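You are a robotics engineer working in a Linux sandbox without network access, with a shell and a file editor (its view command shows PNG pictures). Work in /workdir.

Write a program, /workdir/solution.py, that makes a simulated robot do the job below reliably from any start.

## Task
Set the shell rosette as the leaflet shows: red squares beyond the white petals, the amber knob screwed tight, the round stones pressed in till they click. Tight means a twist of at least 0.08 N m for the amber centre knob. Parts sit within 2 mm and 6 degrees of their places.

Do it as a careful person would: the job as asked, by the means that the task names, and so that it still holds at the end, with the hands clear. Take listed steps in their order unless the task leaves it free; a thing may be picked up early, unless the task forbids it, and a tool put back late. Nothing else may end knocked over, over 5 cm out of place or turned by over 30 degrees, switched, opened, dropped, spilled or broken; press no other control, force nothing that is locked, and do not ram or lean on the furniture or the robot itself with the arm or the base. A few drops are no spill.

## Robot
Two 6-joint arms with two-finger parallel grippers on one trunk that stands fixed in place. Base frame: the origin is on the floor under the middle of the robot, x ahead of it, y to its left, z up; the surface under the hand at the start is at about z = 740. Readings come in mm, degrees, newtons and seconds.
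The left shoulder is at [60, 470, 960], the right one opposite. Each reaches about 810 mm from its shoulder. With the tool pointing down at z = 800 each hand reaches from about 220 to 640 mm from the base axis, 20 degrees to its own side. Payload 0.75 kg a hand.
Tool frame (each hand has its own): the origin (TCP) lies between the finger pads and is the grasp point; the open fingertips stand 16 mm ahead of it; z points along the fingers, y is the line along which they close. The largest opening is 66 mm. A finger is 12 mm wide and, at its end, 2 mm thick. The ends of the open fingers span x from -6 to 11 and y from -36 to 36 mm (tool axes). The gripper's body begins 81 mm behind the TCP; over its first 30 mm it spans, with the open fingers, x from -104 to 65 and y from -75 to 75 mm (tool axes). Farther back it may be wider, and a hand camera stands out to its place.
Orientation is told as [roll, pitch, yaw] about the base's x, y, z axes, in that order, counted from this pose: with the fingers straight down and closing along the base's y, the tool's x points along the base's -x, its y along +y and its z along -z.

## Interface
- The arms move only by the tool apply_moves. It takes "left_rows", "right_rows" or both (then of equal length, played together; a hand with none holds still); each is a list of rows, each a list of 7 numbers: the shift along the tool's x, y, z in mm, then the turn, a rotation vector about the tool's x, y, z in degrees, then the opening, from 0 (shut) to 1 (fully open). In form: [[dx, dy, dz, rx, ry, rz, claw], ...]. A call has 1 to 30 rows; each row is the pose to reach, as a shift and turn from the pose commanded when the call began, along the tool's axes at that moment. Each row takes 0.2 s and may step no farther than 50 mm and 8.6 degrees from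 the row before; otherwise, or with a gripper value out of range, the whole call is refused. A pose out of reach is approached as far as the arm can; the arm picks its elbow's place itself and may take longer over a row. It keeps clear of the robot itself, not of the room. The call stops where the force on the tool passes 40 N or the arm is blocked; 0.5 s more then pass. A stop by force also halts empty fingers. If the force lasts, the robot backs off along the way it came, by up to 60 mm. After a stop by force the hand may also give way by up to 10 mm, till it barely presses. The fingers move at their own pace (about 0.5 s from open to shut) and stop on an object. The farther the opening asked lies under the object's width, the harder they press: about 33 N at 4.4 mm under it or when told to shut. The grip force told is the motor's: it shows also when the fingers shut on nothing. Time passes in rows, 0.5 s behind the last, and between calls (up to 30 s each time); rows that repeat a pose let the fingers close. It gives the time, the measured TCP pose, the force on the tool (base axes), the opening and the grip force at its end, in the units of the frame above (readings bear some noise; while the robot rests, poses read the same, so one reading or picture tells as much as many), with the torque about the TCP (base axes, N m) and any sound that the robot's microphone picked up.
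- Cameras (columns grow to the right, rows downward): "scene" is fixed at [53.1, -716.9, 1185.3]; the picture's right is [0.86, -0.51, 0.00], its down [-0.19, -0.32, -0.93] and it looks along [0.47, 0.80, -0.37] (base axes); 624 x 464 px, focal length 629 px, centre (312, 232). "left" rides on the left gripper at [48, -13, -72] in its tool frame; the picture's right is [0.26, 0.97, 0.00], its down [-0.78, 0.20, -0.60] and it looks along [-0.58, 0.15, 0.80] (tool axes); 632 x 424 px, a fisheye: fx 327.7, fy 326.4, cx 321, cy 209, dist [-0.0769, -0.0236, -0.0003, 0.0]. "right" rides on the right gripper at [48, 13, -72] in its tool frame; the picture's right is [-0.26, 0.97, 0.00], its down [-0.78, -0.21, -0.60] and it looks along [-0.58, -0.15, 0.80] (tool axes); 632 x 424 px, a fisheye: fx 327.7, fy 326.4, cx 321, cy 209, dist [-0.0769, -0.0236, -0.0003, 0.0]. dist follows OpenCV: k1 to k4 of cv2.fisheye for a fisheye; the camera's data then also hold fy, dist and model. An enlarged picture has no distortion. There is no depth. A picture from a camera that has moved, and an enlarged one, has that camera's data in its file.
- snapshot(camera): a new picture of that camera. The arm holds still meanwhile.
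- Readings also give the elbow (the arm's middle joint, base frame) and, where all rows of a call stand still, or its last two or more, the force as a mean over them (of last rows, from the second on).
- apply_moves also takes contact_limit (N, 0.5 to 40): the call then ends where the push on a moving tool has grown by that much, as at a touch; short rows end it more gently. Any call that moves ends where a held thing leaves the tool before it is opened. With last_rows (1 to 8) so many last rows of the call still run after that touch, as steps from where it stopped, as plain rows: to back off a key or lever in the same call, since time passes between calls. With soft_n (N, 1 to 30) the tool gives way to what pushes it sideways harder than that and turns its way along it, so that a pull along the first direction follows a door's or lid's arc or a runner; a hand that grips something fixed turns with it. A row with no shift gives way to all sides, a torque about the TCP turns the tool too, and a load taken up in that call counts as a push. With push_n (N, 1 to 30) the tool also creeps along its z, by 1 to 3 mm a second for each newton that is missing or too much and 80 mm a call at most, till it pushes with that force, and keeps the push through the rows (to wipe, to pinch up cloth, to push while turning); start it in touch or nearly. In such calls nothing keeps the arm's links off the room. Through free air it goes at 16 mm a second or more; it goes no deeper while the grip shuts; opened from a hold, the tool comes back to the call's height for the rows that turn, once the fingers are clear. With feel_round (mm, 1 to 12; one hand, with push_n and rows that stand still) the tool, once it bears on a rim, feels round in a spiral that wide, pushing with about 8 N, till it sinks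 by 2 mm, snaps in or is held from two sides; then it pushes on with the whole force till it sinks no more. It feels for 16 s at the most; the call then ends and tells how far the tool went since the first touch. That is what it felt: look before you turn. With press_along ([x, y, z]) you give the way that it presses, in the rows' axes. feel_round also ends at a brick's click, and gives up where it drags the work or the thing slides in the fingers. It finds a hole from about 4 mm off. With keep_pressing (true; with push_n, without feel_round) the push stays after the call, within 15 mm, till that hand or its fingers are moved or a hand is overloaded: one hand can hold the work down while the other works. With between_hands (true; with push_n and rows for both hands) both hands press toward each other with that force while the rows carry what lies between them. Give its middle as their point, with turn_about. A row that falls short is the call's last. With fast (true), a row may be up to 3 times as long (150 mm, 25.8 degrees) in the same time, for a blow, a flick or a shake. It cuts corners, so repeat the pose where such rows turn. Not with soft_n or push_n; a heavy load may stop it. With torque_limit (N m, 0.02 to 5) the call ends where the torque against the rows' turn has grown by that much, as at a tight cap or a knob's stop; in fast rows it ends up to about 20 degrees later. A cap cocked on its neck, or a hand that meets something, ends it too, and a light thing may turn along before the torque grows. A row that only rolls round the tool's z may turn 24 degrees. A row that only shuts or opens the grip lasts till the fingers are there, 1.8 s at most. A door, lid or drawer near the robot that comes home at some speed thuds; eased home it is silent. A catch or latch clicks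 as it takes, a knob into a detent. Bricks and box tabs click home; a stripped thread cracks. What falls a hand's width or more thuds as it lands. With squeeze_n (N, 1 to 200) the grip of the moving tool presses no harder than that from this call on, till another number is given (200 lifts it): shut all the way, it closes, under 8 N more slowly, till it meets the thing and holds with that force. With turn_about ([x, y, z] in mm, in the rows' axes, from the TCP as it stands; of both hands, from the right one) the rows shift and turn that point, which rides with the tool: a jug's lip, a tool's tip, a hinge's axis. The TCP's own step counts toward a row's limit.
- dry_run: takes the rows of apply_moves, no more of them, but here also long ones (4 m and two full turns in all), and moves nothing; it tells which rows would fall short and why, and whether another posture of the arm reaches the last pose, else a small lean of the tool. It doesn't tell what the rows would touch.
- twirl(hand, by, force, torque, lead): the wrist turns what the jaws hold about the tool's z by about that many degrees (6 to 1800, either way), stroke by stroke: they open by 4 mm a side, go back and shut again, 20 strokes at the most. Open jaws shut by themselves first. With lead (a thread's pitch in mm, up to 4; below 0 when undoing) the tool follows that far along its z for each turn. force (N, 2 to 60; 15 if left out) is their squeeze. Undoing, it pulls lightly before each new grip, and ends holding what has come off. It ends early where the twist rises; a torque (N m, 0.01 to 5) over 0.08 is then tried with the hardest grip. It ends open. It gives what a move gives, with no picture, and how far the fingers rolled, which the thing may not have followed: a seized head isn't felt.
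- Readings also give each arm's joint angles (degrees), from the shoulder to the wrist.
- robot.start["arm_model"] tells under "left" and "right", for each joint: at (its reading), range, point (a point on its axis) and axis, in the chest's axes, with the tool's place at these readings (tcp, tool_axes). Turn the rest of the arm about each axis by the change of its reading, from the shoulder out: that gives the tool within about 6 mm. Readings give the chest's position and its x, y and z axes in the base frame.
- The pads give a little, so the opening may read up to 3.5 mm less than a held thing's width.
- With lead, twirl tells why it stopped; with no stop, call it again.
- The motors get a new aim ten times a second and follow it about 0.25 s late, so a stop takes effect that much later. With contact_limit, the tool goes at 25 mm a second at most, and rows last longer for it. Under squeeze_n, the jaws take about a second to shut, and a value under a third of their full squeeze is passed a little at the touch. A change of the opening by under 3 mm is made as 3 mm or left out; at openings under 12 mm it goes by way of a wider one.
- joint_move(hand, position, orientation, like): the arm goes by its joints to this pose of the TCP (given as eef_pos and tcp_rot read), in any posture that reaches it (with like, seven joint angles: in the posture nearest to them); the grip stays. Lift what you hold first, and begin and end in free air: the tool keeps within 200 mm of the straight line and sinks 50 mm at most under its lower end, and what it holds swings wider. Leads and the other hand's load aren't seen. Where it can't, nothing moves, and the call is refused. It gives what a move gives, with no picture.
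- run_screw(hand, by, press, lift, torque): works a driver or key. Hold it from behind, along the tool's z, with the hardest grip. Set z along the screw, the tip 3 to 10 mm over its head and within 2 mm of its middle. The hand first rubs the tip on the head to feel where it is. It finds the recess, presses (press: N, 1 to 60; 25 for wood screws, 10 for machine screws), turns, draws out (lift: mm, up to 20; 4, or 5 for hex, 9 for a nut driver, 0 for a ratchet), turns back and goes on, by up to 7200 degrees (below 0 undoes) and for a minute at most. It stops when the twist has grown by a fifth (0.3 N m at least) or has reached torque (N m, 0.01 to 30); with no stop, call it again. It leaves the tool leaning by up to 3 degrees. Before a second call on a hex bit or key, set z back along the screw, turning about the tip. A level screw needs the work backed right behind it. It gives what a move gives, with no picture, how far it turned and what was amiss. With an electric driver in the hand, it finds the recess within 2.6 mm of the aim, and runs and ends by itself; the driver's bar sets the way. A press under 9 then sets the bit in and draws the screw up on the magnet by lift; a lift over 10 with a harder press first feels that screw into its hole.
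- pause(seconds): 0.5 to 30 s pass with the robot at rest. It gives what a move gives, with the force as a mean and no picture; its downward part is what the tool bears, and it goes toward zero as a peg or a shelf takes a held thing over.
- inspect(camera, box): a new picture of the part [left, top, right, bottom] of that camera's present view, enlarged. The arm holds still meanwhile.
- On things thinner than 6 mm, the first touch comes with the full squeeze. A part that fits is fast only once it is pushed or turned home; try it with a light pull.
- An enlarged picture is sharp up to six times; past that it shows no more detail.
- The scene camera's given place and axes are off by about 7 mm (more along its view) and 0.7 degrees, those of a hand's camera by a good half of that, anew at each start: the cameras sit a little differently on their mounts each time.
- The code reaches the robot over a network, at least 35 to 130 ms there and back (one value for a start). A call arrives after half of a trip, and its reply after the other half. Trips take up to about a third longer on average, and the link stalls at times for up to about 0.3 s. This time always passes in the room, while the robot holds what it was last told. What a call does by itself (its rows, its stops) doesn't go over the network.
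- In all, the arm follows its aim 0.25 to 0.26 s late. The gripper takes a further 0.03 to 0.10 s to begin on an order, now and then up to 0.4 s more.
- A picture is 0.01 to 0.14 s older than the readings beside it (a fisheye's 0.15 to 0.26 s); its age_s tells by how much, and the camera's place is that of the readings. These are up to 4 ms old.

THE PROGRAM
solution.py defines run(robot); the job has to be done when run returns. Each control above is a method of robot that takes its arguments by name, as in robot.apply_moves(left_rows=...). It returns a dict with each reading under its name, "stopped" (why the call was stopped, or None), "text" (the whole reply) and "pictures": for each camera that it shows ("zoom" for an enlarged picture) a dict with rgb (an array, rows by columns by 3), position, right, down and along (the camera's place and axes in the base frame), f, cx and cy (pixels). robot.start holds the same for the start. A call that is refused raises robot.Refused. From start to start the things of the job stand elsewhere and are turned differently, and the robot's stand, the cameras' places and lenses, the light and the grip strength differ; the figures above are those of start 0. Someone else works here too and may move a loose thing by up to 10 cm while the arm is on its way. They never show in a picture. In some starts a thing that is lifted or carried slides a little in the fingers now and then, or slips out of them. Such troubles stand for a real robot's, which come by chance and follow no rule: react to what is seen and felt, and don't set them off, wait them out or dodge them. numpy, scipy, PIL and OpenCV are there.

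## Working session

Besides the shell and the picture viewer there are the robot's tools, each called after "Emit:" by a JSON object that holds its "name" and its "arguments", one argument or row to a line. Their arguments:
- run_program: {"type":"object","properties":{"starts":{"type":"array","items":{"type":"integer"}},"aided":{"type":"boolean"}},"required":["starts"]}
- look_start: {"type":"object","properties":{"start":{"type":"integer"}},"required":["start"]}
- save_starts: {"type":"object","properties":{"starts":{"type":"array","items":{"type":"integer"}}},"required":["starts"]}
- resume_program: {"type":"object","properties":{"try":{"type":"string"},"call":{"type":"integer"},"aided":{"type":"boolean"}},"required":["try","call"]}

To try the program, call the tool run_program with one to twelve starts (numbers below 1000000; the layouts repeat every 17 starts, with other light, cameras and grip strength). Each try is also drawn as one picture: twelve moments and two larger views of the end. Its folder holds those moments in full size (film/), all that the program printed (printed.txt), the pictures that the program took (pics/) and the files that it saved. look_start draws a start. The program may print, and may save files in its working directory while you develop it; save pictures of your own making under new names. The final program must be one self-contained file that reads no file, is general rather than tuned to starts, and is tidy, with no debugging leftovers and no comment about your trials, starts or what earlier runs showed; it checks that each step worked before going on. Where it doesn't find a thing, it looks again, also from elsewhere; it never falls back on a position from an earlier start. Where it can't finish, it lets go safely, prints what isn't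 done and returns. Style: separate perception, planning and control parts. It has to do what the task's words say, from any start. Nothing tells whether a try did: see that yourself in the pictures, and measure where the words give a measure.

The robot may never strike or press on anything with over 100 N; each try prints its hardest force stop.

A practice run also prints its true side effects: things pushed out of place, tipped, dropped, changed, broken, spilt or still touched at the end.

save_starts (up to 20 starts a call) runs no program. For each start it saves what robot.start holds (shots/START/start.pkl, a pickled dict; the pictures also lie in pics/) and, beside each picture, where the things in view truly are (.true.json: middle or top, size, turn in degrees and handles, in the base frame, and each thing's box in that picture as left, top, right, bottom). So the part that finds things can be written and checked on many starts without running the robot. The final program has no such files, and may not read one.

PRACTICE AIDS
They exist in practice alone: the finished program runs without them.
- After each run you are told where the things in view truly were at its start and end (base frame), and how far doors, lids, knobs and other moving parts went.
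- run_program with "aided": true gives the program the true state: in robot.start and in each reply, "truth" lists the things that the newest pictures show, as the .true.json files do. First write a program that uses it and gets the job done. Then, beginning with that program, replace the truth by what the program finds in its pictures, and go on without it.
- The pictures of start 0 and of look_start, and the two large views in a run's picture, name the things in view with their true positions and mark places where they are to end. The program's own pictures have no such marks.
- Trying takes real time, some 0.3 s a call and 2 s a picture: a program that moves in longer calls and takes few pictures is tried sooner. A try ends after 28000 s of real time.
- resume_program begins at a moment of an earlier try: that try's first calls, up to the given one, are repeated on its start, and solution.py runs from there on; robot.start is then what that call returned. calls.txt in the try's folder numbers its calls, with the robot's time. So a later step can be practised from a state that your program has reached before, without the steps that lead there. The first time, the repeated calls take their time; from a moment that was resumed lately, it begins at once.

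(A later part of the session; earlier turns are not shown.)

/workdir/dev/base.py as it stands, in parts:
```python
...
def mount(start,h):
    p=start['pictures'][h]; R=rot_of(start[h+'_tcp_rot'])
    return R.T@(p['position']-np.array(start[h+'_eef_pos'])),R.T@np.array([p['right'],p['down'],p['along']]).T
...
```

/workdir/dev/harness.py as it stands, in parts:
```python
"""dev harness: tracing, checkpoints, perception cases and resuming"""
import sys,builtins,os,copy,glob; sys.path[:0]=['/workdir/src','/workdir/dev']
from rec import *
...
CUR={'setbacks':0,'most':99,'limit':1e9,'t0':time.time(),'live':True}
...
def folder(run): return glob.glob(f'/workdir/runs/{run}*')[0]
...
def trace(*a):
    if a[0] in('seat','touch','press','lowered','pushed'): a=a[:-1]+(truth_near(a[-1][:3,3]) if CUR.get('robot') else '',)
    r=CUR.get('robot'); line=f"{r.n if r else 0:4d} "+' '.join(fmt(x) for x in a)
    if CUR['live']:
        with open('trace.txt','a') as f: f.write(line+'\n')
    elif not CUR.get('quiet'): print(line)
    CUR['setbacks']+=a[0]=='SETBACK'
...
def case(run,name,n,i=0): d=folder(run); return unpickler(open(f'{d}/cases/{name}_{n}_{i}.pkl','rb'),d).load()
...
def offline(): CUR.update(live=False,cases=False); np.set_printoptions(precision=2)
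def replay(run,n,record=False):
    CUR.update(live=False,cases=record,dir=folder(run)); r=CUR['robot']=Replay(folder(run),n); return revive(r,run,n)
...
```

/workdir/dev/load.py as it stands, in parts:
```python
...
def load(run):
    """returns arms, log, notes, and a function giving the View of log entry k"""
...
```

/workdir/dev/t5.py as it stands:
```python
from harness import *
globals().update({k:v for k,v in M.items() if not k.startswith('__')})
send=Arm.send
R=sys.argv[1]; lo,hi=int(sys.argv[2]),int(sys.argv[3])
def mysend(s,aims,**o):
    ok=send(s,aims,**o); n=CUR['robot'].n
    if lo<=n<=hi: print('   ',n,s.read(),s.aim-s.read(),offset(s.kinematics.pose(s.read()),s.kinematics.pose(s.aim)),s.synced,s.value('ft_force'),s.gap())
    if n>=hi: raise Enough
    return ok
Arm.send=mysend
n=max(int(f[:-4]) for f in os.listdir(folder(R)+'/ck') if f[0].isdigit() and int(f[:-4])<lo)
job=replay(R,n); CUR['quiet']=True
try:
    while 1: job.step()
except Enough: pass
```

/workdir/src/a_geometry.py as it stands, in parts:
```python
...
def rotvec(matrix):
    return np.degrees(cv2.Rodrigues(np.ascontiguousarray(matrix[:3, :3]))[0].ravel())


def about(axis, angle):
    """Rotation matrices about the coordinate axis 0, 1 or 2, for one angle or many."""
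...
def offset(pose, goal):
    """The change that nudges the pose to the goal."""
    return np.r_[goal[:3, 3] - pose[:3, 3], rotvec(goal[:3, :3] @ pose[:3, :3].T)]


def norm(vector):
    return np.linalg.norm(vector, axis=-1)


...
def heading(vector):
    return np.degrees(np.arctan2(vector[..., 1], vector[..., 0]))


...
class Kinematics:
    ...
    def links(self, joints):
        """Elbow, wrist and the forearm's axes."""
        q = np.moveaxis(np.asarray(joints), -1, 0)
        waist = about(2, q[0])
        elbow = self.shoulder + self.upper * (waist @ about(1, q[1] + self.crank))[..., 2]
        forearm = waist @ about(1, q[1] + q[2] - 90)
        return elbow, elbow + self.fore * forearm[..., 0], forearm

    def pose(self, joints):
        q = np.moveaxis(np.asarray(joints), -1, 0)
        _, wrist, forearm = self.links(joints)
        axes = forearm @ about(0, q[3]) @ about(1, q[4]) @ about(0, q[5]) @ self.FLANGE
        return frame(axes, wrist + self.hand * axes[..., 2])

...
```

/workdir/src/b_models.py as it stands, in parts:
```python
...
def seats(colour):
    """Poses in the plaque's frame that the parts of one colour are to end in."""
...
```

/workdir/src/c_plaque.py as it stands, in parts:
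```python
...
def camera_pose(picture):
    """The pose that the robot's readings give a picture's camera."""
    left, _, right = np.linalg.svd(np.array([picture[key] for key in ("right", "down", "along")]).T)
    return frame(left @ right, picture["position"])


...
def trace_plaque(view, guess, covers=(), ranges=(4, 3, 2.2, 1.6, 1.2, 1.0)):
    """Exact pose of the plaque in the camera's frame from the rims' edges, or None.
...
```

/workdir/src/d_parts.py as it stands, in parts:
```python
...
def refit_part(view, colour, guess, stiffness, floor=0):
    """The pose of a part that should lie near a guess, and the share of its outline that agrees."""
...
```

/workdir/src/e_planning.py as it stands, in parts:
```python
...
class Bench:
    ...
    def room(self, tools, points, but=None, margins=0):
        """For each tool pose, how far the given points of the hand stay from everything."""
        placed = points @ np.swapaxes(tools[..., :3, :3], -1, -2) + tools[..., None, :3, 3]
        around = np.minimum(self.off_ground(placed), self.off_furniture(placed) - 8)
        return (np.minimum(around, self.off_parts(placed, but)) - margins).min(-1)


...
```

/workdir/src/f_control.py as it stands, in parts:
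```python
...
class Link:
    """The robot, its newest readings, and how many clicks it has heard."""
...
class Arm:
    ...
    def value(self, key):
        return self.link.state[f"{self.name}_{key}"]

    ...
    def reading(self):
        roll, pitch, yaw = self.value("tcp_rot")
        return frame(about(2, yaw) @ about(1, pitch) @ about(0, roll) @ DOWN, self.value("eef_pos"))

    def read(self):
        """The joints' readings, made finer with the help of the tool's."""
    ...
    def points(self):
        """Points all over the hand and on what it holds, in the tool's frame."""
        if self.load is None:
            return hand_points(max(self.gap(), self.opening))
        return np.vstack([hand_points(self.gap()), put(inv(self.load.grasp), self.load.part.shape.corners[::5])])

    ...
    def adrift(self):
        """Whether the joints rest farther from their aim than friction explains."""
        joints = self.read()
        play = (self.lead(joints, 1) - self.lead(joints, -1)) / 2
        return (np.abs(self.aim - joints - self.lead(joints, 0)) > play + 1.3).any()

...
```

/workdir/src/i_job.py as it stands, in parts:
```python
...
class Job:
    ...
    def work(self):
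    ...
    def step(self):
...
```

View /workdir/tmp/a.png

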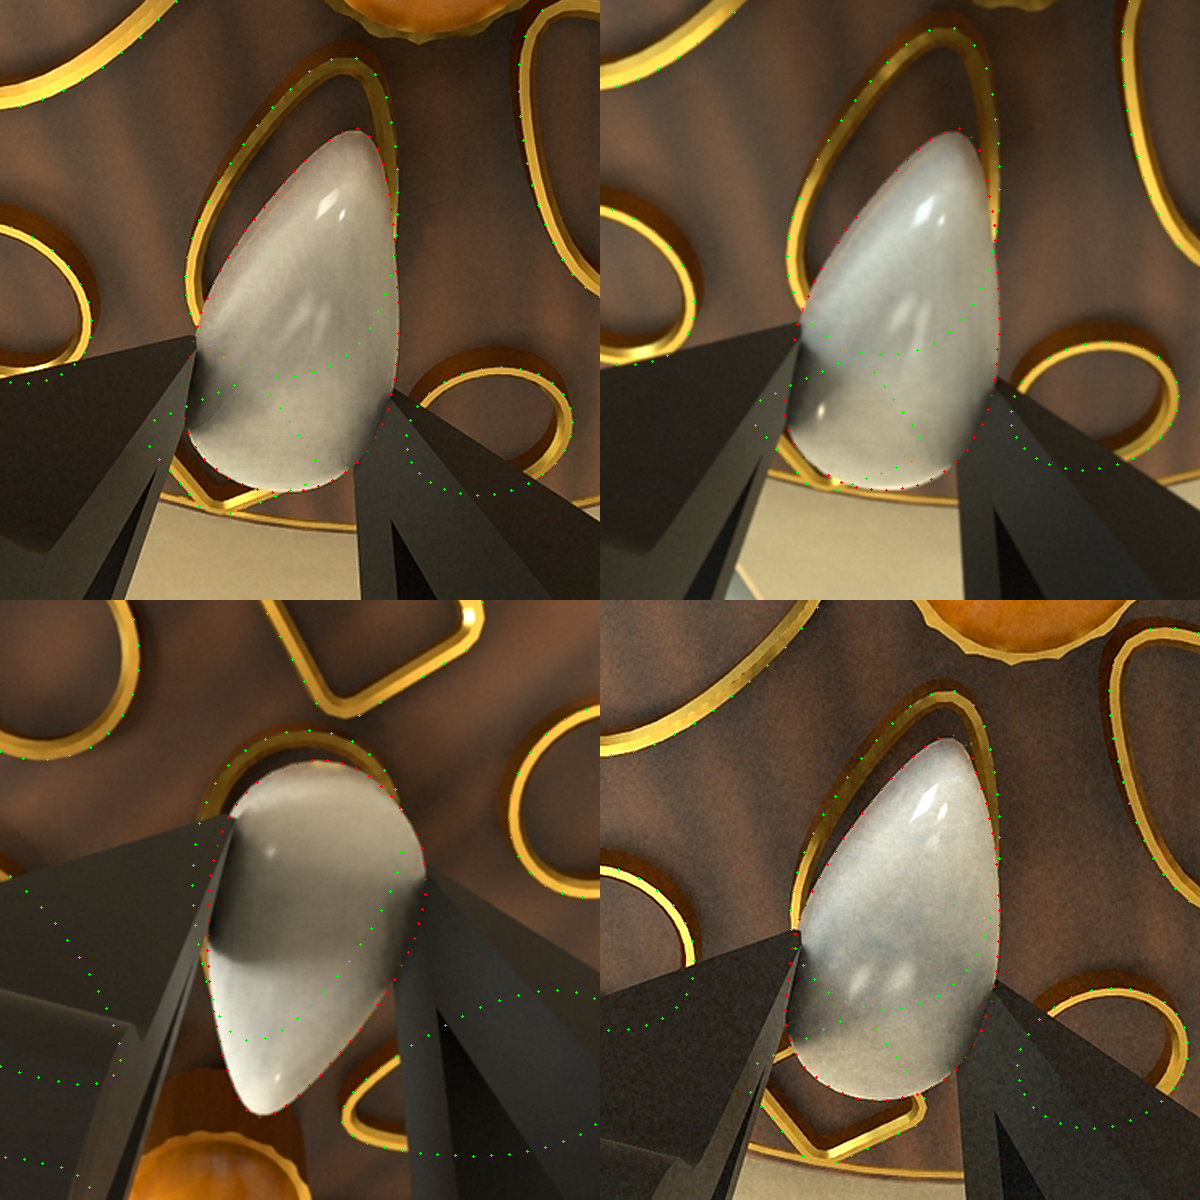

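```bash
cd /workdir; cat > dev/t12.py <<'E'
import pickle,sys,glob,numpy as np
d=glob.glob(f'runs/{sys.argv[1]}*')[0]; log=pickle.load(open(d+'/log.pkl','rb'))[0]; arm=sys.argv[4]
tr={}
for l in open(d+'/trace.txt'): tr.setdefault(int(l.split()[0]),[]).append(l[5:].strip()[:48])
for n in range(int(sys.argv[2]),int(sys.argv[3])+1):
    name,kw,r=log[n]
    if arm+'_eef_pos' not in r: print(n,name,tr.get(n,'')); continue
    e=np.array(r[arm+'_eef_pos']); T=r.get('truth') or []
    P=[t for t in T if 'plaque' in t['name']]; C=min([t for t in T if 'plaque' not in t['name']],key=lambda t:np.linalg.norm(t['centre']-e+[0,0,16]),default=None)
    print(n,e,np.array(r[arm+'_tcp_rot']),*([P[0]['centre'][:2],P[0]['yaw']] if P else []),*([C['centre'],C['yaw'],C['tilt']] if C else []),tr.get(n,''))
E
python3 dev/t12.py 026_start14 302 333 left
```

```text
302 [609.7 301.8 798. ] [  0.4 -10.6 -37.9] [500.0, 109.0] -89.0 [603.0, 309.0, 781.0] -39.0 0 
303 [474.9  62.1 818. ] [   0.8   -9.5 -116.8] [500.0, 109.0] -89.0 [481.0, 73.0, 801.0] -118.0 1 
304 inspect ['in hand [1.1 -0.1 -0.1 0.0 0.6 -0.0] 0.88', 'plaque [2.5 -1.1 -0.7 -0.1 0.2 -1.0]']
305 [474.5  62.4 800.1] [   0.2  -10.  -117.6] [500.0, 109.0] -89.0 [481.0, 73.0, 783.0] -119.0 0 
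306 [477.2  59.2 800. ] [   1.2  -10.5 -117.9] [500.0, 109.0] -89.0 [484.0, 70.0, 783.0] -119.0 1 
307 [477.  59. 800.] [   0.8  -10.5 -117.9] [500.0, 109.0] -89.0 [483.0, 69.0, 783.0] -119.0 1 
308 [476.3  59.2 799.4] [   0.6  -10.5 -117.5] [500.0, 109.0] -89.0 [483.0, 70.0, 783.0] -119.0 1 ['settled 3 [0.3 -0.1 0.0] -2.47']
309 [476.1  59.2 798.8] [   0.4  -10.7 -117.5] [500.0, 109.0] -89.0 [482.0, 70.0, 782.0] -119.0 0 ['lowered [0.8 -0.7 5.9] 10.10 TRUE z 782 tilt 0']
310 [475.6  59.8 798.6] [ 1.000e-01 -1.060e+01 -1.178e+02] [500.0, 109.0] -89.0 [482.0, 70.0, 782.0] -119.0 0 ['pushed [0.2 -0.0 5.8] 7.40 TRUE z 782 tilt 0']
311 [476.   59.2 806.8] [   0.7  -10.1 -117.7] [500.0, 109.0] -89.0 [482.0, 70.0, 790.0] -119.0 1 
312 inspect ['in hand [0.1 -0.0 -0.1 0.0 0.9 0.0] 0.97', 'plaque [0.2 0.1 -0.0 -0.1 0.1 0.0]']
313 [474.6  60.7 797.8] [   0.3   -9.8 -117.8] [500.0, 109.0] -89.0 [481.0, 72.0, 781.0] -119.0 1 
314 [477.2  57.7 805.4] [   1.   -10.2 -117.9] [500.0, 109.0] -89.0 [484.0, 68.0, 789.0] -119.0 1 
315 [477.7  58.7 808.5] [   1.1   -9.9 -117.9] [500.0, 109.0] -89.0 [484.0, 69.0, 792.0] -119.0 1 
316 [473.2  60.8 801. ] [ 1.000e-01 -1.020e+01 -1.177e+02] [500.0, 109.0] -89.0 [479.0, 71.0, 784.0] -119.0 1 
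317 [474.6  60.7 797.3] [   0.4  -10.  -117.7] [500.0, 109.0] -89.0 [481.0, 72.0, 781.0] -119.0 1 
318 [477.6  58.  806.3] [   1.7  -10.3 -117.9] [500.0, 109.0] -89.0 [484.0, 68.0, 790.0] -119.0 2 ['unsettled [0.4 -0.3 0.0] 3.73']
319 [476.9  58.  798.9] [   1.2  -10.3 -117.9] [500.0, 109.0] -89.0 [483.0, 68.0, 782.0] -119.0 1 ['lowered [1.6 -2.0 5.4] 6.30 TRUE z 782 tilt 1']
320 [476.8  58.3 798.8] [   1.1  -10.3 -117.9] [500.0, 109.0] -89.0 [483.0, 69.0, 782.0] -119.0 1 ['pushed [1.5 -1.7 5.3] 11.20 TRUE z 782 tilt 1']
321 [475.6  59.1 806.7] [   0.8  -11.  -118.1] [500.0, 109.0] -89.0 [482.0, 69.0, 790.0] -119.0 1 
322 inspect ['in hand [-0.0 0.0 -0.1 0.0 0.1 -0.0] 0.96', 'plaque [0.0 -0.0 0.0 -0.1 0.1 0.0]']
323 [473.6  61.5 796.3] [-1.000e-01 -1.090e+01 -1.175e+02] [500.0, 109.0] -89.0 [480.0, 72.0, 780.0] -119.0 0 
324 [478.1  58.2 809.4] [   1.5  -11.4 -118. ] [500.0, 109.0] -89.0 [485.0, 68.0, 793.0] -119.0 2 
325 [474.9  60.7 800.2] [   0.4  -11.3 -117.7] [500.0, 109.0] -89.0 [481.0, 71.0, 784.0] -119.0 1 
326 [475.   60.4 797.9] [   0.4  -11.3 -117.6] [500.0, 109.0] -89.0 [481.0, 71.0, 781.0] -119.0 1 
327 [476.4  58.6 805.7] [   1.   -11.6 -117.8] [500.0, 109.0] -89.0 [483.0, 69.0, 789.0] -119.0 1 
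328 [474.1  60.8 797.2] [   0.3  -11.3 -117.8] [500.0, 109.0] -89.0 [480.0, 71.0, 781.0] -119.0 1 ['unsettled [-0.7 0.7 0.0] -5.26']
329 [474.3  60.5 796.9] [ 1.000e-01 -1.120e+01 -1.177e+02] [500.0, 109.0] -89.0 [480.0, 71.0, 780.0] -119.0 0 ['lowered [-0.4 0.4 3.5] 8.40 TRUE z 780 tilt 0']
330 [473.6  61.1 793.6] [  -0.3  -11.2 -117.6] [500.0, 109.0] -89.0 [480.0, 72.0, 777.0] -119.0 0 ['pushed [-1.2 1.1 0.2] 6.60 TRUE z 777 tilt 0']
331 [473.6  61.1 793.8] [  -0.3  -11.2 -117.6] [500.0, 109.0] -89.0 [480.0, 72.0, 777.0] -119.0 0 
332 [474.6  60.8 820.3] [   0.2  -11.2 -117.9] [500.0, 109.0] -89.0 [480.0, 72.0, 777.0] -119.0 0 ['==== press left 2.50']
333 [477.4  64.2 820.2] [   0.4   -2.2 -103.6] [500.0, 109.0] -89.0 [480.0, 72.0, 777.0] -119.0 0 
```

```bash
cd /workdir; cat > dev/t13.py <<'E'
from harness import *
globals().update({k:v for k,v in M.items() if not k.startswith('__')})
offline()
for spec in sys.argv[1:]:
    run,ns=spec.split(':'); log=pickle.load(open(folder(run)+'/log.pkl','rb'))[0]
    for n in map(int,ns.split(',')):
        a,k=case(run,'refit_part',n); v=a[0]; pose,share=refit_part(*a,**k)
        b,k=case(run,'trace_plaque',n); pl=v.pose@trace_plaque(*b,**k)
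        S=pl@np.array([s for c in SHAPES for s in seats(c)]); s=S[norm(S[:,:2,3]-pose[:2,3]).argmin()]
        T=log[n-1][2]['truth']; t=min(T[1:],key=lambda t:norm(t['centre']-pose[:3,3]))
        print(n,'part-seat',offset(s,pose),'part',pose[:3,3],'plaque',pl[:3,3],heading(pl[:3,0]).round(1),'seat',s[:3,3],'| true',t['centre'],T[0]['centre'],T[0]['yaw'], 'in tool',(inv(v.tool)@pose)[:3,3])
E
python3 dev/t13.py 026_start14:304,312,322 026_start12:401 026_start4:343 026_start8:293
```

```text
304 part-seat [ 1.82  2.36 24.97  0.74 -0.69  0.98] part [479.16  71.88 794.4 ] plaque [498.79 107.92 774.27] 0.8 seat [477.33  69.52 769.43] | true [481.0, 73.0, 801.0] [500.0, 109.0, 764.0] -89.0 in tool [12.64 -0.11 21.77]
312 part-seat [ 3.02 -0.76 13.6   0.95 -0.8   0.03] part [480.55  68.87 783.66] plaque [498.98 108.02 774.96] 0.8 seat [477.53  69.63 770.06] | true [482.0, 70.0, 790.0] [500.0, 109.0, 764.0] -89.0 in tool [12.75 -0.11 21.63]
322 part-seat [ 2.56 -1.28 13.3   0.17 -0.46 -0.33] part [480.14  68.3  783.44] plaque [499.   107.99 775.04] 0.9 seat [477.58  69.58 770.14] | true [482.0, 69.0, 790.0] [500.0, 109.0, 764.0] -89.0 in tool [12.71 -0.1  21.52]
401 part-seat [ 1.15 -0.1  25.27 -0.07 -0.05 -0.17] part [455.6   43.67 794.31] plaque [478.19  80.82 773.74] -2.7 seat [454.45  43.78 769.03] | true [452.0, 46.0, 801.0] [474.0, 84.0, 764.0] -92.0 in tool [11.46 -0.24 20.75]
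343 part-seat [ 2.42  1.13 23.55  0.52  0.43  0.19] part [495.8   72.35 793.33] plaque [450.12  63.51 774.92] 10.2 seat [493.39  71.23 769.78] | true [494.0, 74.0, 799.0] [450.0, 65.0, 764.0] -20.0 in tool [-4.42  0.07 21.  ]
293 part-seat [-0.67  2.87 24.1   0.1   0.21 -0.22] part [448.08  75.94 793.79] plaque [466.65 113.2  774.84] 6.0 seat [448.75  73.07 769.69] | true [457.0, 76.0, 800.0] [475.0, 113.0, 764.0] -84.0 in tool [11.29 -0.11 20.95]
```

```bash
cd /workdir; cat > dev/t14.py <<'E'
from harness import *
globals().update({k:v for k,v in M.items() if not k.startswith('__')})
look=Arm.look
R=sys.argv[1]; lo,hi=int(sys.argv[2]),int(sys.argv[3])
def mylook(s,*a,**k):
    v=look(s,*a,**k); n=CUR['robot'].n
    if lo<=n<=hi: print('   ',n,'view-arm',offset(s.pose(),v.tool),'read-reading',offset(s.reading(),s.kinematics.pose(s.read())),'view-reading',offset(s.reading(),s.kinematics.pose(v.read)))
    if n>=hi: raise Enough
    return v
Arm.look=mylook; np.set_printoptions(precision=2)
n=max(int(f[:-4]) for f in os.listdir(folder(R)+'/ck') if f[0].isdigit() and int(f[:-4])<lo)
job=replay(R,n)
try:
    while 1: job.step()
except Enough: pass
E
python3 dev/t14.py 026_start14 300 334
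```

```text
 293 ==== white [606.8 304.4 757.7] 0 3
 295 measure white 1 0.85 0.24 [600.5 308.3 750.4] [0.0 -0.0 1.0] 0.01
 295 plan left True tilt 10.01 10.00
 297 pick refit [0.1 0.5 0.0 -0.0 0.0 0.1] 0.94
 299 settled 1 [0.9 0.9 0.0] -2.48
 300 settled 1 [0.1 -0.1 0.0] 1.03
 301 shut 20.60 22.40 [0.2 -0.2 0.5]
    304 view-arm [ 2.11 -0.26 -0.22 -0.02  0.07  0.01] read-reading [-0.02  0.01  0.    0.02 -0.07  0.04] view-reading [ 2.08 -0.24 -0.23  0.    0.01  0.05]
 304 in hand [1.1 -0.1 -0.1 0.0 0.6 -0.0] 0.88
 304 plaque [2.5 -1.1 -0.7 -0.1 0.2 -1.0]
 308 settled 3 [0.3 -0.1 0.0] -2.47
 309 lowered [0.8 -0.7 5.9] 10.10 TRUE z 782 tilt 0
 310 pushed [0.2 -0.0 5.8] 7.40 TRUE z 782 tilt 0
    312 view-arm [ 2.31 -0.19  0.18 -0.03  0.03  0.  ] read-reading [-0.01  0.   -0.    0.01 -0.08  0.02] view-reading [ 2.28 -0.17  0.17 -0.02 -0.06  0.03]
 312 in hand [0.1 -0.0 -0.1 0.0 0.9 0.0] 0.97
 312 plaque [0.2 0.1 -0.0 -0.1 0.1 0.0]
 318 unsettled [0.4 -0.3 0.0] 3.73
 319 lowered [1.6 -2.0 5.4] 6.30 TRUE z 782 tilt 1
 320 pushed [1.5 -1.7 5.3] 11.20 TRUE z 782 tilt 1
    322 view-arm [ 2.41 -0.23  0.07 -0.06  0.03  0.05] read-reading [-0.   -0.   -0.    0.02 -0.03  0.01] view-reading [ 2.4  -0.22  0.06 -0.03  0.01  0.07]
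 322 in hand [-0.0 0.0 -0.1 0.0 0.1 -0.0] 0.96
 322 plaque [0.0 -0.0 0.0 -0.1 0.1 0.0]
 328 unsettled [-0.7 0.7 0.0] -5.26
 329 lowered [-0.4 0.4 3.5] 8.40 TRUE z 780 tilt 0
 330 pushed [-1.2 1.1 0.2] 6.60 TRUE z 777 tilt 0
 332 ==== press left 2.50
    334 view-arm [ 2.13 -0.14 -0.03 -0.01 -0.01  0.02] read-reading [-0.   -0.   -0.01  0.01 -0.03  0.02] view-reading [ 2.12 -0.12 -0.04 -0.   -0.05  0.05]
```

```bash
cd /workdir; cat > dev/t15.py <<'E'
from harness import *
globals().update({k:v for k,v in M.items() if not k.startswith('__')})
np.set_printoptions(precision=2)
for run in sys.argv[1:]:
    log=pickle.load(open(folder(run)+'/log.pkl','rb'))[0]; start=pickle.load(open(folder(run)+'/ck/start.pkl','rb'))
    for arm in('left','right'):
        class R: pass
        R.start=start; A=Arm(Link(R),arm); rows=[]; last=None
        for n,(name,kw,r) in log.items():
            if arm+'_eef_pos' in r: last=r
            if name=='inspect' and kw['camera']==arm:
                A.link.state=last; told=np.delete(A.value("joint angles"), 2) * np.where([1, 0, 0, 1, 0, 1], -A.side, 1)
                rows.append((A.reading(),camera_pose(r['pictures']['zoom']),A.kinematics.pose(told)))
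        T,C,F=map(np.array,zip(*rows))
        def fit(T):
            X=np.concatenate([T[:,:3,:3],np.tile(np.eye(3),(len(T),1,1))],2).reshape(-1,6); y=(C[:,:3,3]-T[:,:3,3]).ravel()
            p=np.linalg.lstsq(X,y)[0]; return p,(y-X@p).reshape(-1,3).std(0)
        print(run,arm,len(T),'mount',A.mount[:3,3],'eef:',*fit(T),'| fk:',*fit(F),'| eef-fk',(T-F)[:,:3,3].mean(0),(T-F)[:,:3,3].std(0))
        rv=np.array([rotvec(inv(A.mount)@inv(t)@c) for t,c in zip(T,C)]); print('      rot',rv.mean(0),rv.std(0))
E
python3 dev/t15.py 026_start14 026_start12 026_start8 026_start4 026_start0
```

```text
026_start14 left 97 mount [ 47.18 -13.54 -72.4 ] eef: [ 48.32 -12.79 -72.46   1.15  -0.89   0.14] [0.21 0.18 0.17] | fk: [ 48.31 -12.79 -72.38   1.3   -0.69   0.14] [0.22 0.29 0.29] | eef-fk [ 0.17  0.2  -0.04] [0.25 0.27 0.29]
      rot [-0.02  0.01 -0.02] [0.05 0.03 0.04]
026_start14 right 67 mount [ 48.49  12.25 -72.67] eef: [ 48.31  12.82 -72.33  -0.01  -0.2    0.31] [0.16 0.15 0.17] | fk: [ 48.35  12.92 -72.39   0.15   0.03   0.29] [0.25 0.24 0.35] | eef-fk [0.15 0.25 0.08] [0.28 0.29 0.34]
      rot [-0.    0.01  0.  ] [0.03 0.04 0.03]
026_start12 left 83 mount [ 46.63 -13.12 -72.36] eef: [ 48.3  -12.77 -72.48   1.42  -0.22   0.11] [0.14 0.15 0.17] | fk: [ 48.31 -12.85 -72.43   1.31  -0.01   0.07] [0.21 0.25 0.28] | eef-fk [-0.11  0.18 -0.05] [0.24 0.27 0.3 ]
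      rot [0.09 0.01 0.05] [0.08 0.06 0.07]
026_start12 right 90 mount [ 48.18  12.58 -72.55] eef: [ 48.31  12.75 -72.29   0.07  -0.21   0.39] [0.19 0.19 0.22] | fk: [ 48.32  12.85 -72.26  -0.04  -0.06   0.24] [0.24 0.29 0.36] | eef-fk [-0.13  0.18 -0.15] [0.27 0.28 0.38]
      rot [ 0.06 -0.05 -0.04] [0.1  0.06 0.05]
026_start8 left 148 mount [ 49.5  -12.25 -71.79] eef: [ 47.84 -12.69 -71.84  -1.46   0.06   0.12] [0.17 0.17 0.18] | fk: [ 47.82 -12.74 -71.8   -1.38  -0.04   0.09] [0.24 0.24 0.28] | eef-fk [ 0.09 -0.13 -0.03] [0.26 0.27 0.29]
      rot [0.05 0.02 0.04] [0.04 0.04 0.04]
026_start8 right 57 mount [ 48.26  12.95 -72.56] eef: [ 48.32  12.79 -72.47  -0.12   0.19   0.13] [0.19 0.21 0.25] | fk: [ 48.33  12.81 -72.31  -0.08   0.03   0.08] [0.25 0.31 0.4 ] | eef-fk [ 0.06 -0.13 -0.18] [0.26 0.31 0.37]
      rot [ 0.07  0.   -0.05] [0.06 0.07 0.05]
026_start4 left 97 mount [ 47.09 -12.   -72.52] eef: [ 48.31 -12.77 -72.25   1.36   0.91   0.37] [0.18 0.17 0.19] | fk: [ 48.31 -12.84 -72.38   1.54   0.75   0.37] [0.25 0.25 0.32] | eef-fk [ 0.16 -0.18  0.15] [0.25 0.27 0.29]
      rot [-0.04 -0.05  0.01] [0.05 0.04 0.04]
026_start4 right 46 mount [ 47.96  12.55 -72.85] eef: [ 48.31  12.83 -72.55   0.23  -0.11   0.21] [0.15 0.18 0.24] | fk: [ 48.25  12.93 -72.55   0.5   -0.32   0.2 ] [0.21 0.24 0.39] | eef-fk [ 0.31 -0.17  0.06] [0.24 0.29 0.32]
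      rot [-0.01  0.02  0.01] [0.04 0.04 0.03]
026_start0 left 154 mount [ 49.79 -12.25 -72.66] eef: [ 48.31 -12.81 -72.47  -1.32   0.7    0.12] [0.17 0.18 0.2 ] | fk: [ 48.29 -12.87 -72.42  -1.47   0.76   0.13] [0.25 0.24 0.31] | eef-fk [-0.13  0.04  0.  ] [0.26 0.28 0.31]
      rot [ 0.05  0.03 -0.  ] [0.07 0.06 0.06]
026_start0 right 74 mount [ 48.54  13.5  -72.67] eef: [ 48.34  12.79 -72.44   0.03   0.18   0.24] [0.18 0.16 0.19] | fk: [ 48.27  12.85 -72.53  -0.12   0.27   0.16] [0.24 0.25 0.3 ] | eef-fk [-0.09  0.11  0.03] [0.24 0.26 0.32]
      rot [ 0.01  0.05 -0.03] [0.06 0.06 0.06]
```

```bash
cd /workdir; python3 dev/t5.py 026_start14 303 331 | cut -c1-130; python3 - <<'E'
import sys; sys.path[:0]=['/workdir/dev']
from harness import *
import re
np.set_printoptions(precision=2)
for run in('026_start14','026_start8','026_start0','026_start4'):
    ck=sorted(int(f[:-4]) for f in os.listdir(folder(run)+'/ck') if f[0].isdigit())
    for n in ck[1::9]:
        j=replay(run,n); print(run,n,*[a.trim[:,1] for a in j.arms], j.arms[0].trim[:,2])
    L=[l for l in open(folder(run)+'/trace.txt') if 'settled' in l]
    print('unsettled',sum('unsettled' in l for l in L),'tries',np.bincount([int(l.split()[2]) for l in L if 'unsettled' not in l]))
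E
```

```text
    303 [-41.4  54.3  49.5  -9.3  73.2  77.7] [-0.2 -0.1 -0.6 -0.4  0.3  0. ] [-0.3 -3.4  4.2 -0.5 -0.1 -0.1] True [1.8, -2.9, 3.8
    305 [-41.2  56.2  49.3 -10.1  72.1  79.3] [-0.  -0.2 -1.2 -0.4  0.3  0.1] [ 2.7 -4.7  8.1 -1.  -0.6 -0.1] True [-7.9, 5.4, 2.0
    306 [-41.2  56.4  49.  -10.5  71.2  79.7] [-0.1 -0.4 -0.9 -0.3  0.1  0. ] [ 2.3 -4.5  8.6 -1.  -0.7 -0. ] True [-1.1, 0.9, 2.5
    307 [-41.2  56.8  48.2 -10.5  72.   79.7] [-0.1 -0.8 -0.1 -0.4 -0.5 -0.2] [ 1.6 -4.2  8.6 -1.1 -0.7  0.3] True [-14.7, 13.0, 1
    308 [-41.2  56.9  48.3 -10.6  72.1  79.3] [-0.1 -0.8 -0.1 -0.4  0.   0.1] [ 0.6 -3.4  9.1 -0.9 -0.4 -0.1] True [-6.5, 4.9, 0.1
    309 [-41.1  57.   48.1 -10.8  72.2  79.4] [-0.1  0.5  0.  -0.2 -0.1  0. ] [-2.2 -0.7 -5.   0.1  0.4 -0.1] True [-13.4, 11.4, 1
    310 [-41.1  57.1  47.9 -10.7  72.6  79.7] [-0.1  0.2  0.1  0.3  0.2 -0.3] [-1.4  1.5 -3.4  0.6  0.3  0.1] True [-2.6, 0.6, 7.4
    311 [-41.4  56.1  48.3 -10.   72.7  79. ] [-0.  -3.2 -0.  -0.2 -0.2  0.2] [ 5.7 -6.4 33.3 -2.4 -2.5 -0.1] True [11.8, -10.6, -
    313 [-41.4  56.7  48.8  -9.9  72.1  79.3] [-0.  -0.4 -0.5 -0.   0.2 -0. ] [ 2.  -2.2  6.9 -0.5 -0.5 -0. ] True [-11.9, 10.7, 2
    314 [-41.4  56.5  47.8 -10.1  72.6  79.2] [-0.  -3.7  0.5 -0.2 -0.7 -0.2] [ 6.2 -6.4 35.4 -2.6 -2.8  0.3] True [-0.7, 1.4, -5.
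    315 [-41.4  56.2  47.7  -9.8  72.9  79. ] [-0.  -3.4  0.5 -0.1 -0.3 -0.1] [ 4.4 -4.9 31.8 -2.1 -2.2  0.1] True [11.0, -9.0, -5
    316 [-41.3  56.2  49.2 -10.3  72.3  79.3] [-0.1  0.1 -0.9 -0.   0.3 -0.1] [ 2.  -2.7  3.8 -0.4 -0.4  0. ] True [2.8, -2.8, 3.2
    317 [-41.4  56.6  49.2 -10.1  71.7  79.3] [-0.1 -0.3 -0.9  0.  -0.3 -0. ] [ 4.4 -4.4  7.5 -1.  -1.2  0. ] True [-1.0, -0.1, 7.
    318 [-41.3  55.8  48.9 -10.1  71.5  79.3] [-0.1 -3.2 -0.7 -0.2 -0.3 -0.1] [ 7.7 -8.5 36.3 -2.9 -2.9  0.1] True [1.0, -0.1, -5.
    319 [-41.4  56.8  48.5 -10.2  71.4  79.5] [-0.1  0.3 -0.3 -0.1 -0.2 -0.2] [ 0.4 -1.4 -1.7 -0.2 -0.   0.2] True [-13.1, 12.8, 6
    320 [-41.3  56.7  48.6 -10.3  71.4  79.5] [-0.1  0.6 -0.   0.4  1.1 -0.2] [-3.7  3.9 -5.9  1.3  1.  -0.1] True [15.4, -13.5, 1
    321 [-41.1  55.9  48.8 -11.   72.3  80. ] [ 0.2 -3.2 -0.2 -0.4 -0.1 -0. ] [ 7.1 -5.5 34.2 -2.6 -2.3  0.3] True [10.2, -9.1, -4
    323 [-41.   56.7  49.3 -11.1  71.9  79.8] [ 0.1 -0.4 -0.7 -0.1  0.2 -0.1] [ 3.6 -2.1  8.1 -0.7 -0.7  0.2] True [-13.3, 12.0, 1
    324 [-40.9  55.7  48.8 -11.3  71.8  80.2] [ 0.  -3.1 -0.2 -0.1 -0.2 -0.1] [ 6.6 -5.9 32.7 -2.3 -2.6  0.2] True [14.8, -13.2, -
    325 [-40.9  56.2  49.4 -11.4  71.7  80.1] [-0.   0.  -0.8 -0.2  0.2 -0.2] [ 1.8 -2.6  4.1 -0.5 -0.3  0.2] True [0.1, 0.7, 2.6]
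    326 [-40.9  56.4  49.5 -11.5  71.3  80.1] [-0.  -0.2 -0.9 -0.3  0.2  0.1] [ 2.5 -3.5  6.6 -0.8 -0.5 -0. ] True [-2.5, 1.4, 4.2
    327 [-40.9  55.9  49.1 -11.6  71.7  80.2] [-0.  -3.1 -0.5 -0.2 -0.3  0.1] [ 7.5 -7.5 35.  -2.7 -2.8  0. ] True [7.0, -6.2, -4.
    328 [-40.9  56.4  49.8 -11.5  71.3  80.3] [ 0.  -0.1 -1.1 -0.   0.4 -0.1] [ 3.5 -3.   7.3 -0.6 -0.6  0. ] True [-14.9, 13.0, 2
    329 [-40.9  56.7  49.1 -11.4  71.8  80.1] [ 0.   0.1 -0.5 -0.1 -0.1  0.1] [ 2.  -1.6  1.3 -0.4 -0.3 -0. ] True [-6.2, 6.1, 8.4
    330 [-40.9  57.1  49.1 -11.5  71.8  80.1] [-0.1  0.  -0.2  0.3 -0.1  0.1] [ 1.2 -0.4  0.4  0.  -0.4 -0.3] True [-10.8, 8.9, 6.
    331 [-40.9  57.   49.1 -11.5  71.8  80.1] [-0.1  0.1 -0.2  0.3 -0.1  0.1] [ 1.2 -0.4  0.2  0.  -0.4 -0.2] True [1.1, -0.7, 0.2
026_start14 113 [-0.19 -0.02] [-0.   -0.42] [-0.02 -0.06]
026_start14 404 [-0.17  0.17] [-0.14 -0.15] [-0.04 -0.32]
026_start14 563 [-0.05 -0.07] [-0.14 -0.15] [-0.29 -0.46]
026_start14 708 [-0.18  0.  ] [-0.14 -0.15] [-0.4  -0.16]
026_start14 846 [-0.15 -0.15] [-0.39  0.02] [-0.  -0.1]
026_start14 981 [-0.08 -0.11] [-0.32 -0.11] [-0.12 -0.1 ]
unsettled 10 tries [34 24 18 11 13  4  7]
026_start8 103 [-0.11  0.17] [-0.03 -0.05] [-0.09  0.1 ]
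026_start8 401 [-0.28 -0.06] [ 0.02 -0.07] [-0.13  0.04]
026_start8 529 [-0.29 -0.04] [ 0.02 -0.07] [-0.12 -0.03]
026_start8 664 [-0.25  0.05] [ 0.02 -0.07] [-0.06  0.16]
026_start8 807 [-0.31 -0.04] [ 0.02 -0.07] [-0.18  0.  ]
026_start8 960 [-0.12 -0.08] [ 0.03 -0.05] [-0.03  0.02]
026_start8 1110 [-0.12 -0.08] [-0.28 -0.15] [-0.03  0.02]
unsettled 14 tries [42 24 22 10  9  4  4]
026_start0 105 [-0.08 -0.06] [-0.06  0.02] [-0.14 -0.08]
026_start0 354 [-0.09 -0.12] [-0.12  0.16] [ 0.18 -0.05]
026_start0 525 [ 0.09 -0.04] [-0.12  0.16] [ 0.1  -0.07]
026_start0 664 [-0.21 -0.13] [-0.12  0.16] [0.18 0.  ]
026_start0 791 [-0.14  0.01] [-0.12  0.16] [-0.05  0.14]
026_start0 957 [-0.07  0.03] [-0.41 -0.28] [-0.11 -0.18]
026_start0 1117 [0.14 0.08] [-0.45  0.09] [-0.28 -0.07]
026_start0 1259 [0.17 0.14] [-0.32  0.08] [-0.37 -0.08]
unsettled 14 tries [44 30 24 14 11  4  4]
026_start4 102 [-0.16  0.07] [-0.02 -0.09] [-0.15  0.03]
026_start4 368 [-0.22  0.09] [ 0.   -0.08] [-0.17  0.14]
026_start4 513 [-0.25  0.11] [ 0.   -0.08] [-0.    0.08]
026_start4 701 [-0.1   0.17] [ 0.09 -0.02] [-0.04  0.06]
026_start4 834 [-0.09  0.21] [-0.18  0.03] [-0.33  0.11]
unsettled 11 tries [30 24 18 11  7  0  5]
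```

```bash
cd /workdir; cat > dev/t16.py <<'E'
from harness import *
globals().update({k:v for k,v in M.items() if not k.startswith('__')})
follow=Arm.follow; rows=[]
def my(s,path,pace=40.0,moving=Arm.ALL,bias=0,**o):
    q0=s.read(); ok=follow(s,path,pace,moving,bias,**o)
    if ok and s.synced and not s.adrift() and B.room(s.pose(),s.points())>6 and moving.all():
        prev=path[-2]-s.errors[:6] if len(path)>1 else q0
        rows.append((R,s.side,s.read(),s.aim-s.read(),s.sense.copy(),s.read()-q0,path[-1]-s.errors[:6]-prev,pace,s.trim.copy()))
    return ok
Arm.follow=my
for R in sys.argv[1:]:
    n=min(int(f[:-4]) for f in os.listdir(folder(R)+'/ck') if f[0].isdigit())
    job=replay(R,n); CUR['quiet']=True; B=job.bench; job.finish=None
    import io,contextlib
    try:
        with contextlib.redirect_stdout(io.StringIO()): job.work()
    except (AssertionError,KeyError) as e: print(R,'ended',e)
    print(R,CUR['robot'].n,len(rows),flush=True)
pickle.dump((rows,job.arms[0].kinematics),open(f'tmp/leads_{R}.pkl','wb'))
E
(timeout 560 python3 dev/t16.py 026_start14 026_start4 & timeout 560 python3 dev/t16.py 026_start12 026_start6; wait)
```

```text
026_start14 1072 256
026_start12 1070 270
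026_start4 920 451
026_start6 ended 740
026_start6 740 435
```

```bash
cd /workdir; cat > dev/t17.py <<'E'
from harness import *
globals().update({k:v for k,v in M.items() if not k.startswith('__')})
np.set_printoptions(precision=2)
rows=[]
for f in glob.glob('tmp/leads_*.pkl'): r,K=pickle.load(open(f,'rb')); rows+=r
Q,Ld,S,Run,Last=(np.array([r[k] for r in rows]) for k in(2,3,4,5,6)); pace=np.array([r[7] for r in rows])
el,wr,fa=K.links(Q); P=K.pose(Q); tip=P[:,:3,3]
rw=norm((wr-K.shoulder)[:,:2]); re=norm((el-K.shoulder)[:,:2]); u=about(2,Q[:,0])[...,0]; re=((el-K.shoulder)*u).sum(1); rh=((tip-wr)*u).sum(1); fw=rw-re
print('ranges',*[np.percentile(x,[5,50,95]) for x in(rw,re,fw,rh)])
for j in range(6):
    for s in(1,-1):
        m=(S[:,j]==s)&(Run[:,j]*s>1.5)&(Last[:,j]*s>0.3); y=Ld[m,j]
        out=f'j{j} {s:2d} n={m.sum():3d} mean {y.mean():5.2f} sd {y.std():.2f}'
        for name,cols in(('rw',[rw]),('fw',[fw]),('re,fw,rh',[re,fw,rh])):
            X=np.c_[np.ones(m.sum()),np.array(cols).T[m]/100]; p=np.linalg.lstsq(X,y)[0]; out+=f' | {name} {p} {(y-X@p).std():.2f}'
        X=np.c_[np.ones(m.sum()),np.array([re,fw,rh]).T[m]/100,pace[m]>10,S[m,1]]; p=np.linalg.lstsq(X,y)[0]; out+=f' | pace,S1 {p[4:]} {(y-X@p).std():.2f}'
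        print(out)
E
python3 dev/t17.py
```

```text
ranges [353.84 525.   580.82] [155.23 253.57 286.84] [212.68 272.89 295.25] [-36.03   3.64  72.7 ]
j0  1 n=118 mean  0.19 sd 0.19 | rw [ 0.3  -0.02] 0.19 | fw [0.03 0.06] 0.19 | re,fw,rh [ 0.01 -0.04  0.1   0.07] 0.19 | pace,S1 [-0.63  0.02] 0.16
j0 -1 n=116 mean -0.17 sd 0.16 | rw [-0.35  0.04] 0.15 | fw [-0.23  0.02] 0.16 | re,fw,rh [-0.24  0.05 -0.01 -0.06] 0.15 | pace,S1 [ 0.52 -0.03] 0.12
j1  1 n=212 mean -0.37 sd 0.22 | rw [ 0.2  -0.11] 0.21 | fw [ 0.27 -0.24] 0.21 | re,fw,rh [ 0.21 -0.07 -0.14 -0.09] 0.21 | pace,S1 [-0.02  0.09] 0.21
j1 -1 n=399 mean -2.71 sd 0.51 | rw [-0.27 -0.5 ] 0.19 | fw [-0.44 -0.86] 0.45 | re,fw,rh [-0.8  -0.55 -0.26 -0.1 ] 0.18 | pace,S1 [0.06 0.44] 0.18
j2  1 n=179 mean  0.09 sd 0.32 | rw [ 0.18 -0.02] 0.32 | fw [ 0.74 -0.26] 0.32 | re,fw,rh [ 0.74 -0.   -0.25 -0.01] 0.32 | pace,S1 [ 0.15 -0.07] 0.31
j2 -1 n=147 mean -0.63 sd 0.43 | rw [-1.26  0.12] 0.43 | fw [-1.48  0.31] 0.43 | re,fw,rh [-1.58 -0.08  0.41  0.07] 0.43 | pace,S1 [ 0.27 -0.36] 0.38
j3  1 n=109 mean  0.23 sd 0.22 | rw [0.15 0.02] 0.22 | fw [0.13 0.04] 0.22 | re,fw,rh [0.13 0.01 0.02 0.01] 0.22 | pace,S1 [ 0.41 -0.03] 0.20
j3 -1 n=116 mean -0.21 sd 0.23 | rw [-0.24  0.01] 0.23 | fw [-0.32  0.04] 0.23 | re,fw,rh [-0.33 -0.02  0.06  0.14] 0.22 | pace,S1 [-0.47  0.01] 0.19
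j4  1 n=400 mean  0.14 sd 0.31 | rw [ 0.32 -0.04] 0.31 | fw [ 0.27 -0.05] 0.31 | re,fw,rh [ 0.14 -0.05  0.05 -0.14] 0.30 | pace,S1 [ 0.22 -0.04] 0.30
j4 -1 n=246 mean -0.21 sd 0.30 | rw [-0.04 -0.04] 0.29 | fw [ 0.06 -0.11] 0.29 | re,fw,rh [-0.    0.01 -0.08 -0.14] 0.29 | pace,S1 [-0.04  0.01] 0.29
j5  1 n=155 mean  0.17 sd 0.23 | rw [ 0.24 -0.02] 0.22 | fw [ 0.35 -0.07] 0.22 | re,fw,rh [ 0.33 -0.   -0.06 -0.09] 0.22 | pace,S1 [0.15 0.02] 0.22
j5 -1 n=161 mean -0.20 sd 0.26 | rw [-0.07 -0.03] 0.26 | fw [ 0.17 -0.14] 0.25 | re,fw,rh [ 0.18  0.01 -0.15  0.05] 0.25 | pace,S1 [-0.19  0.02] 0.25
```

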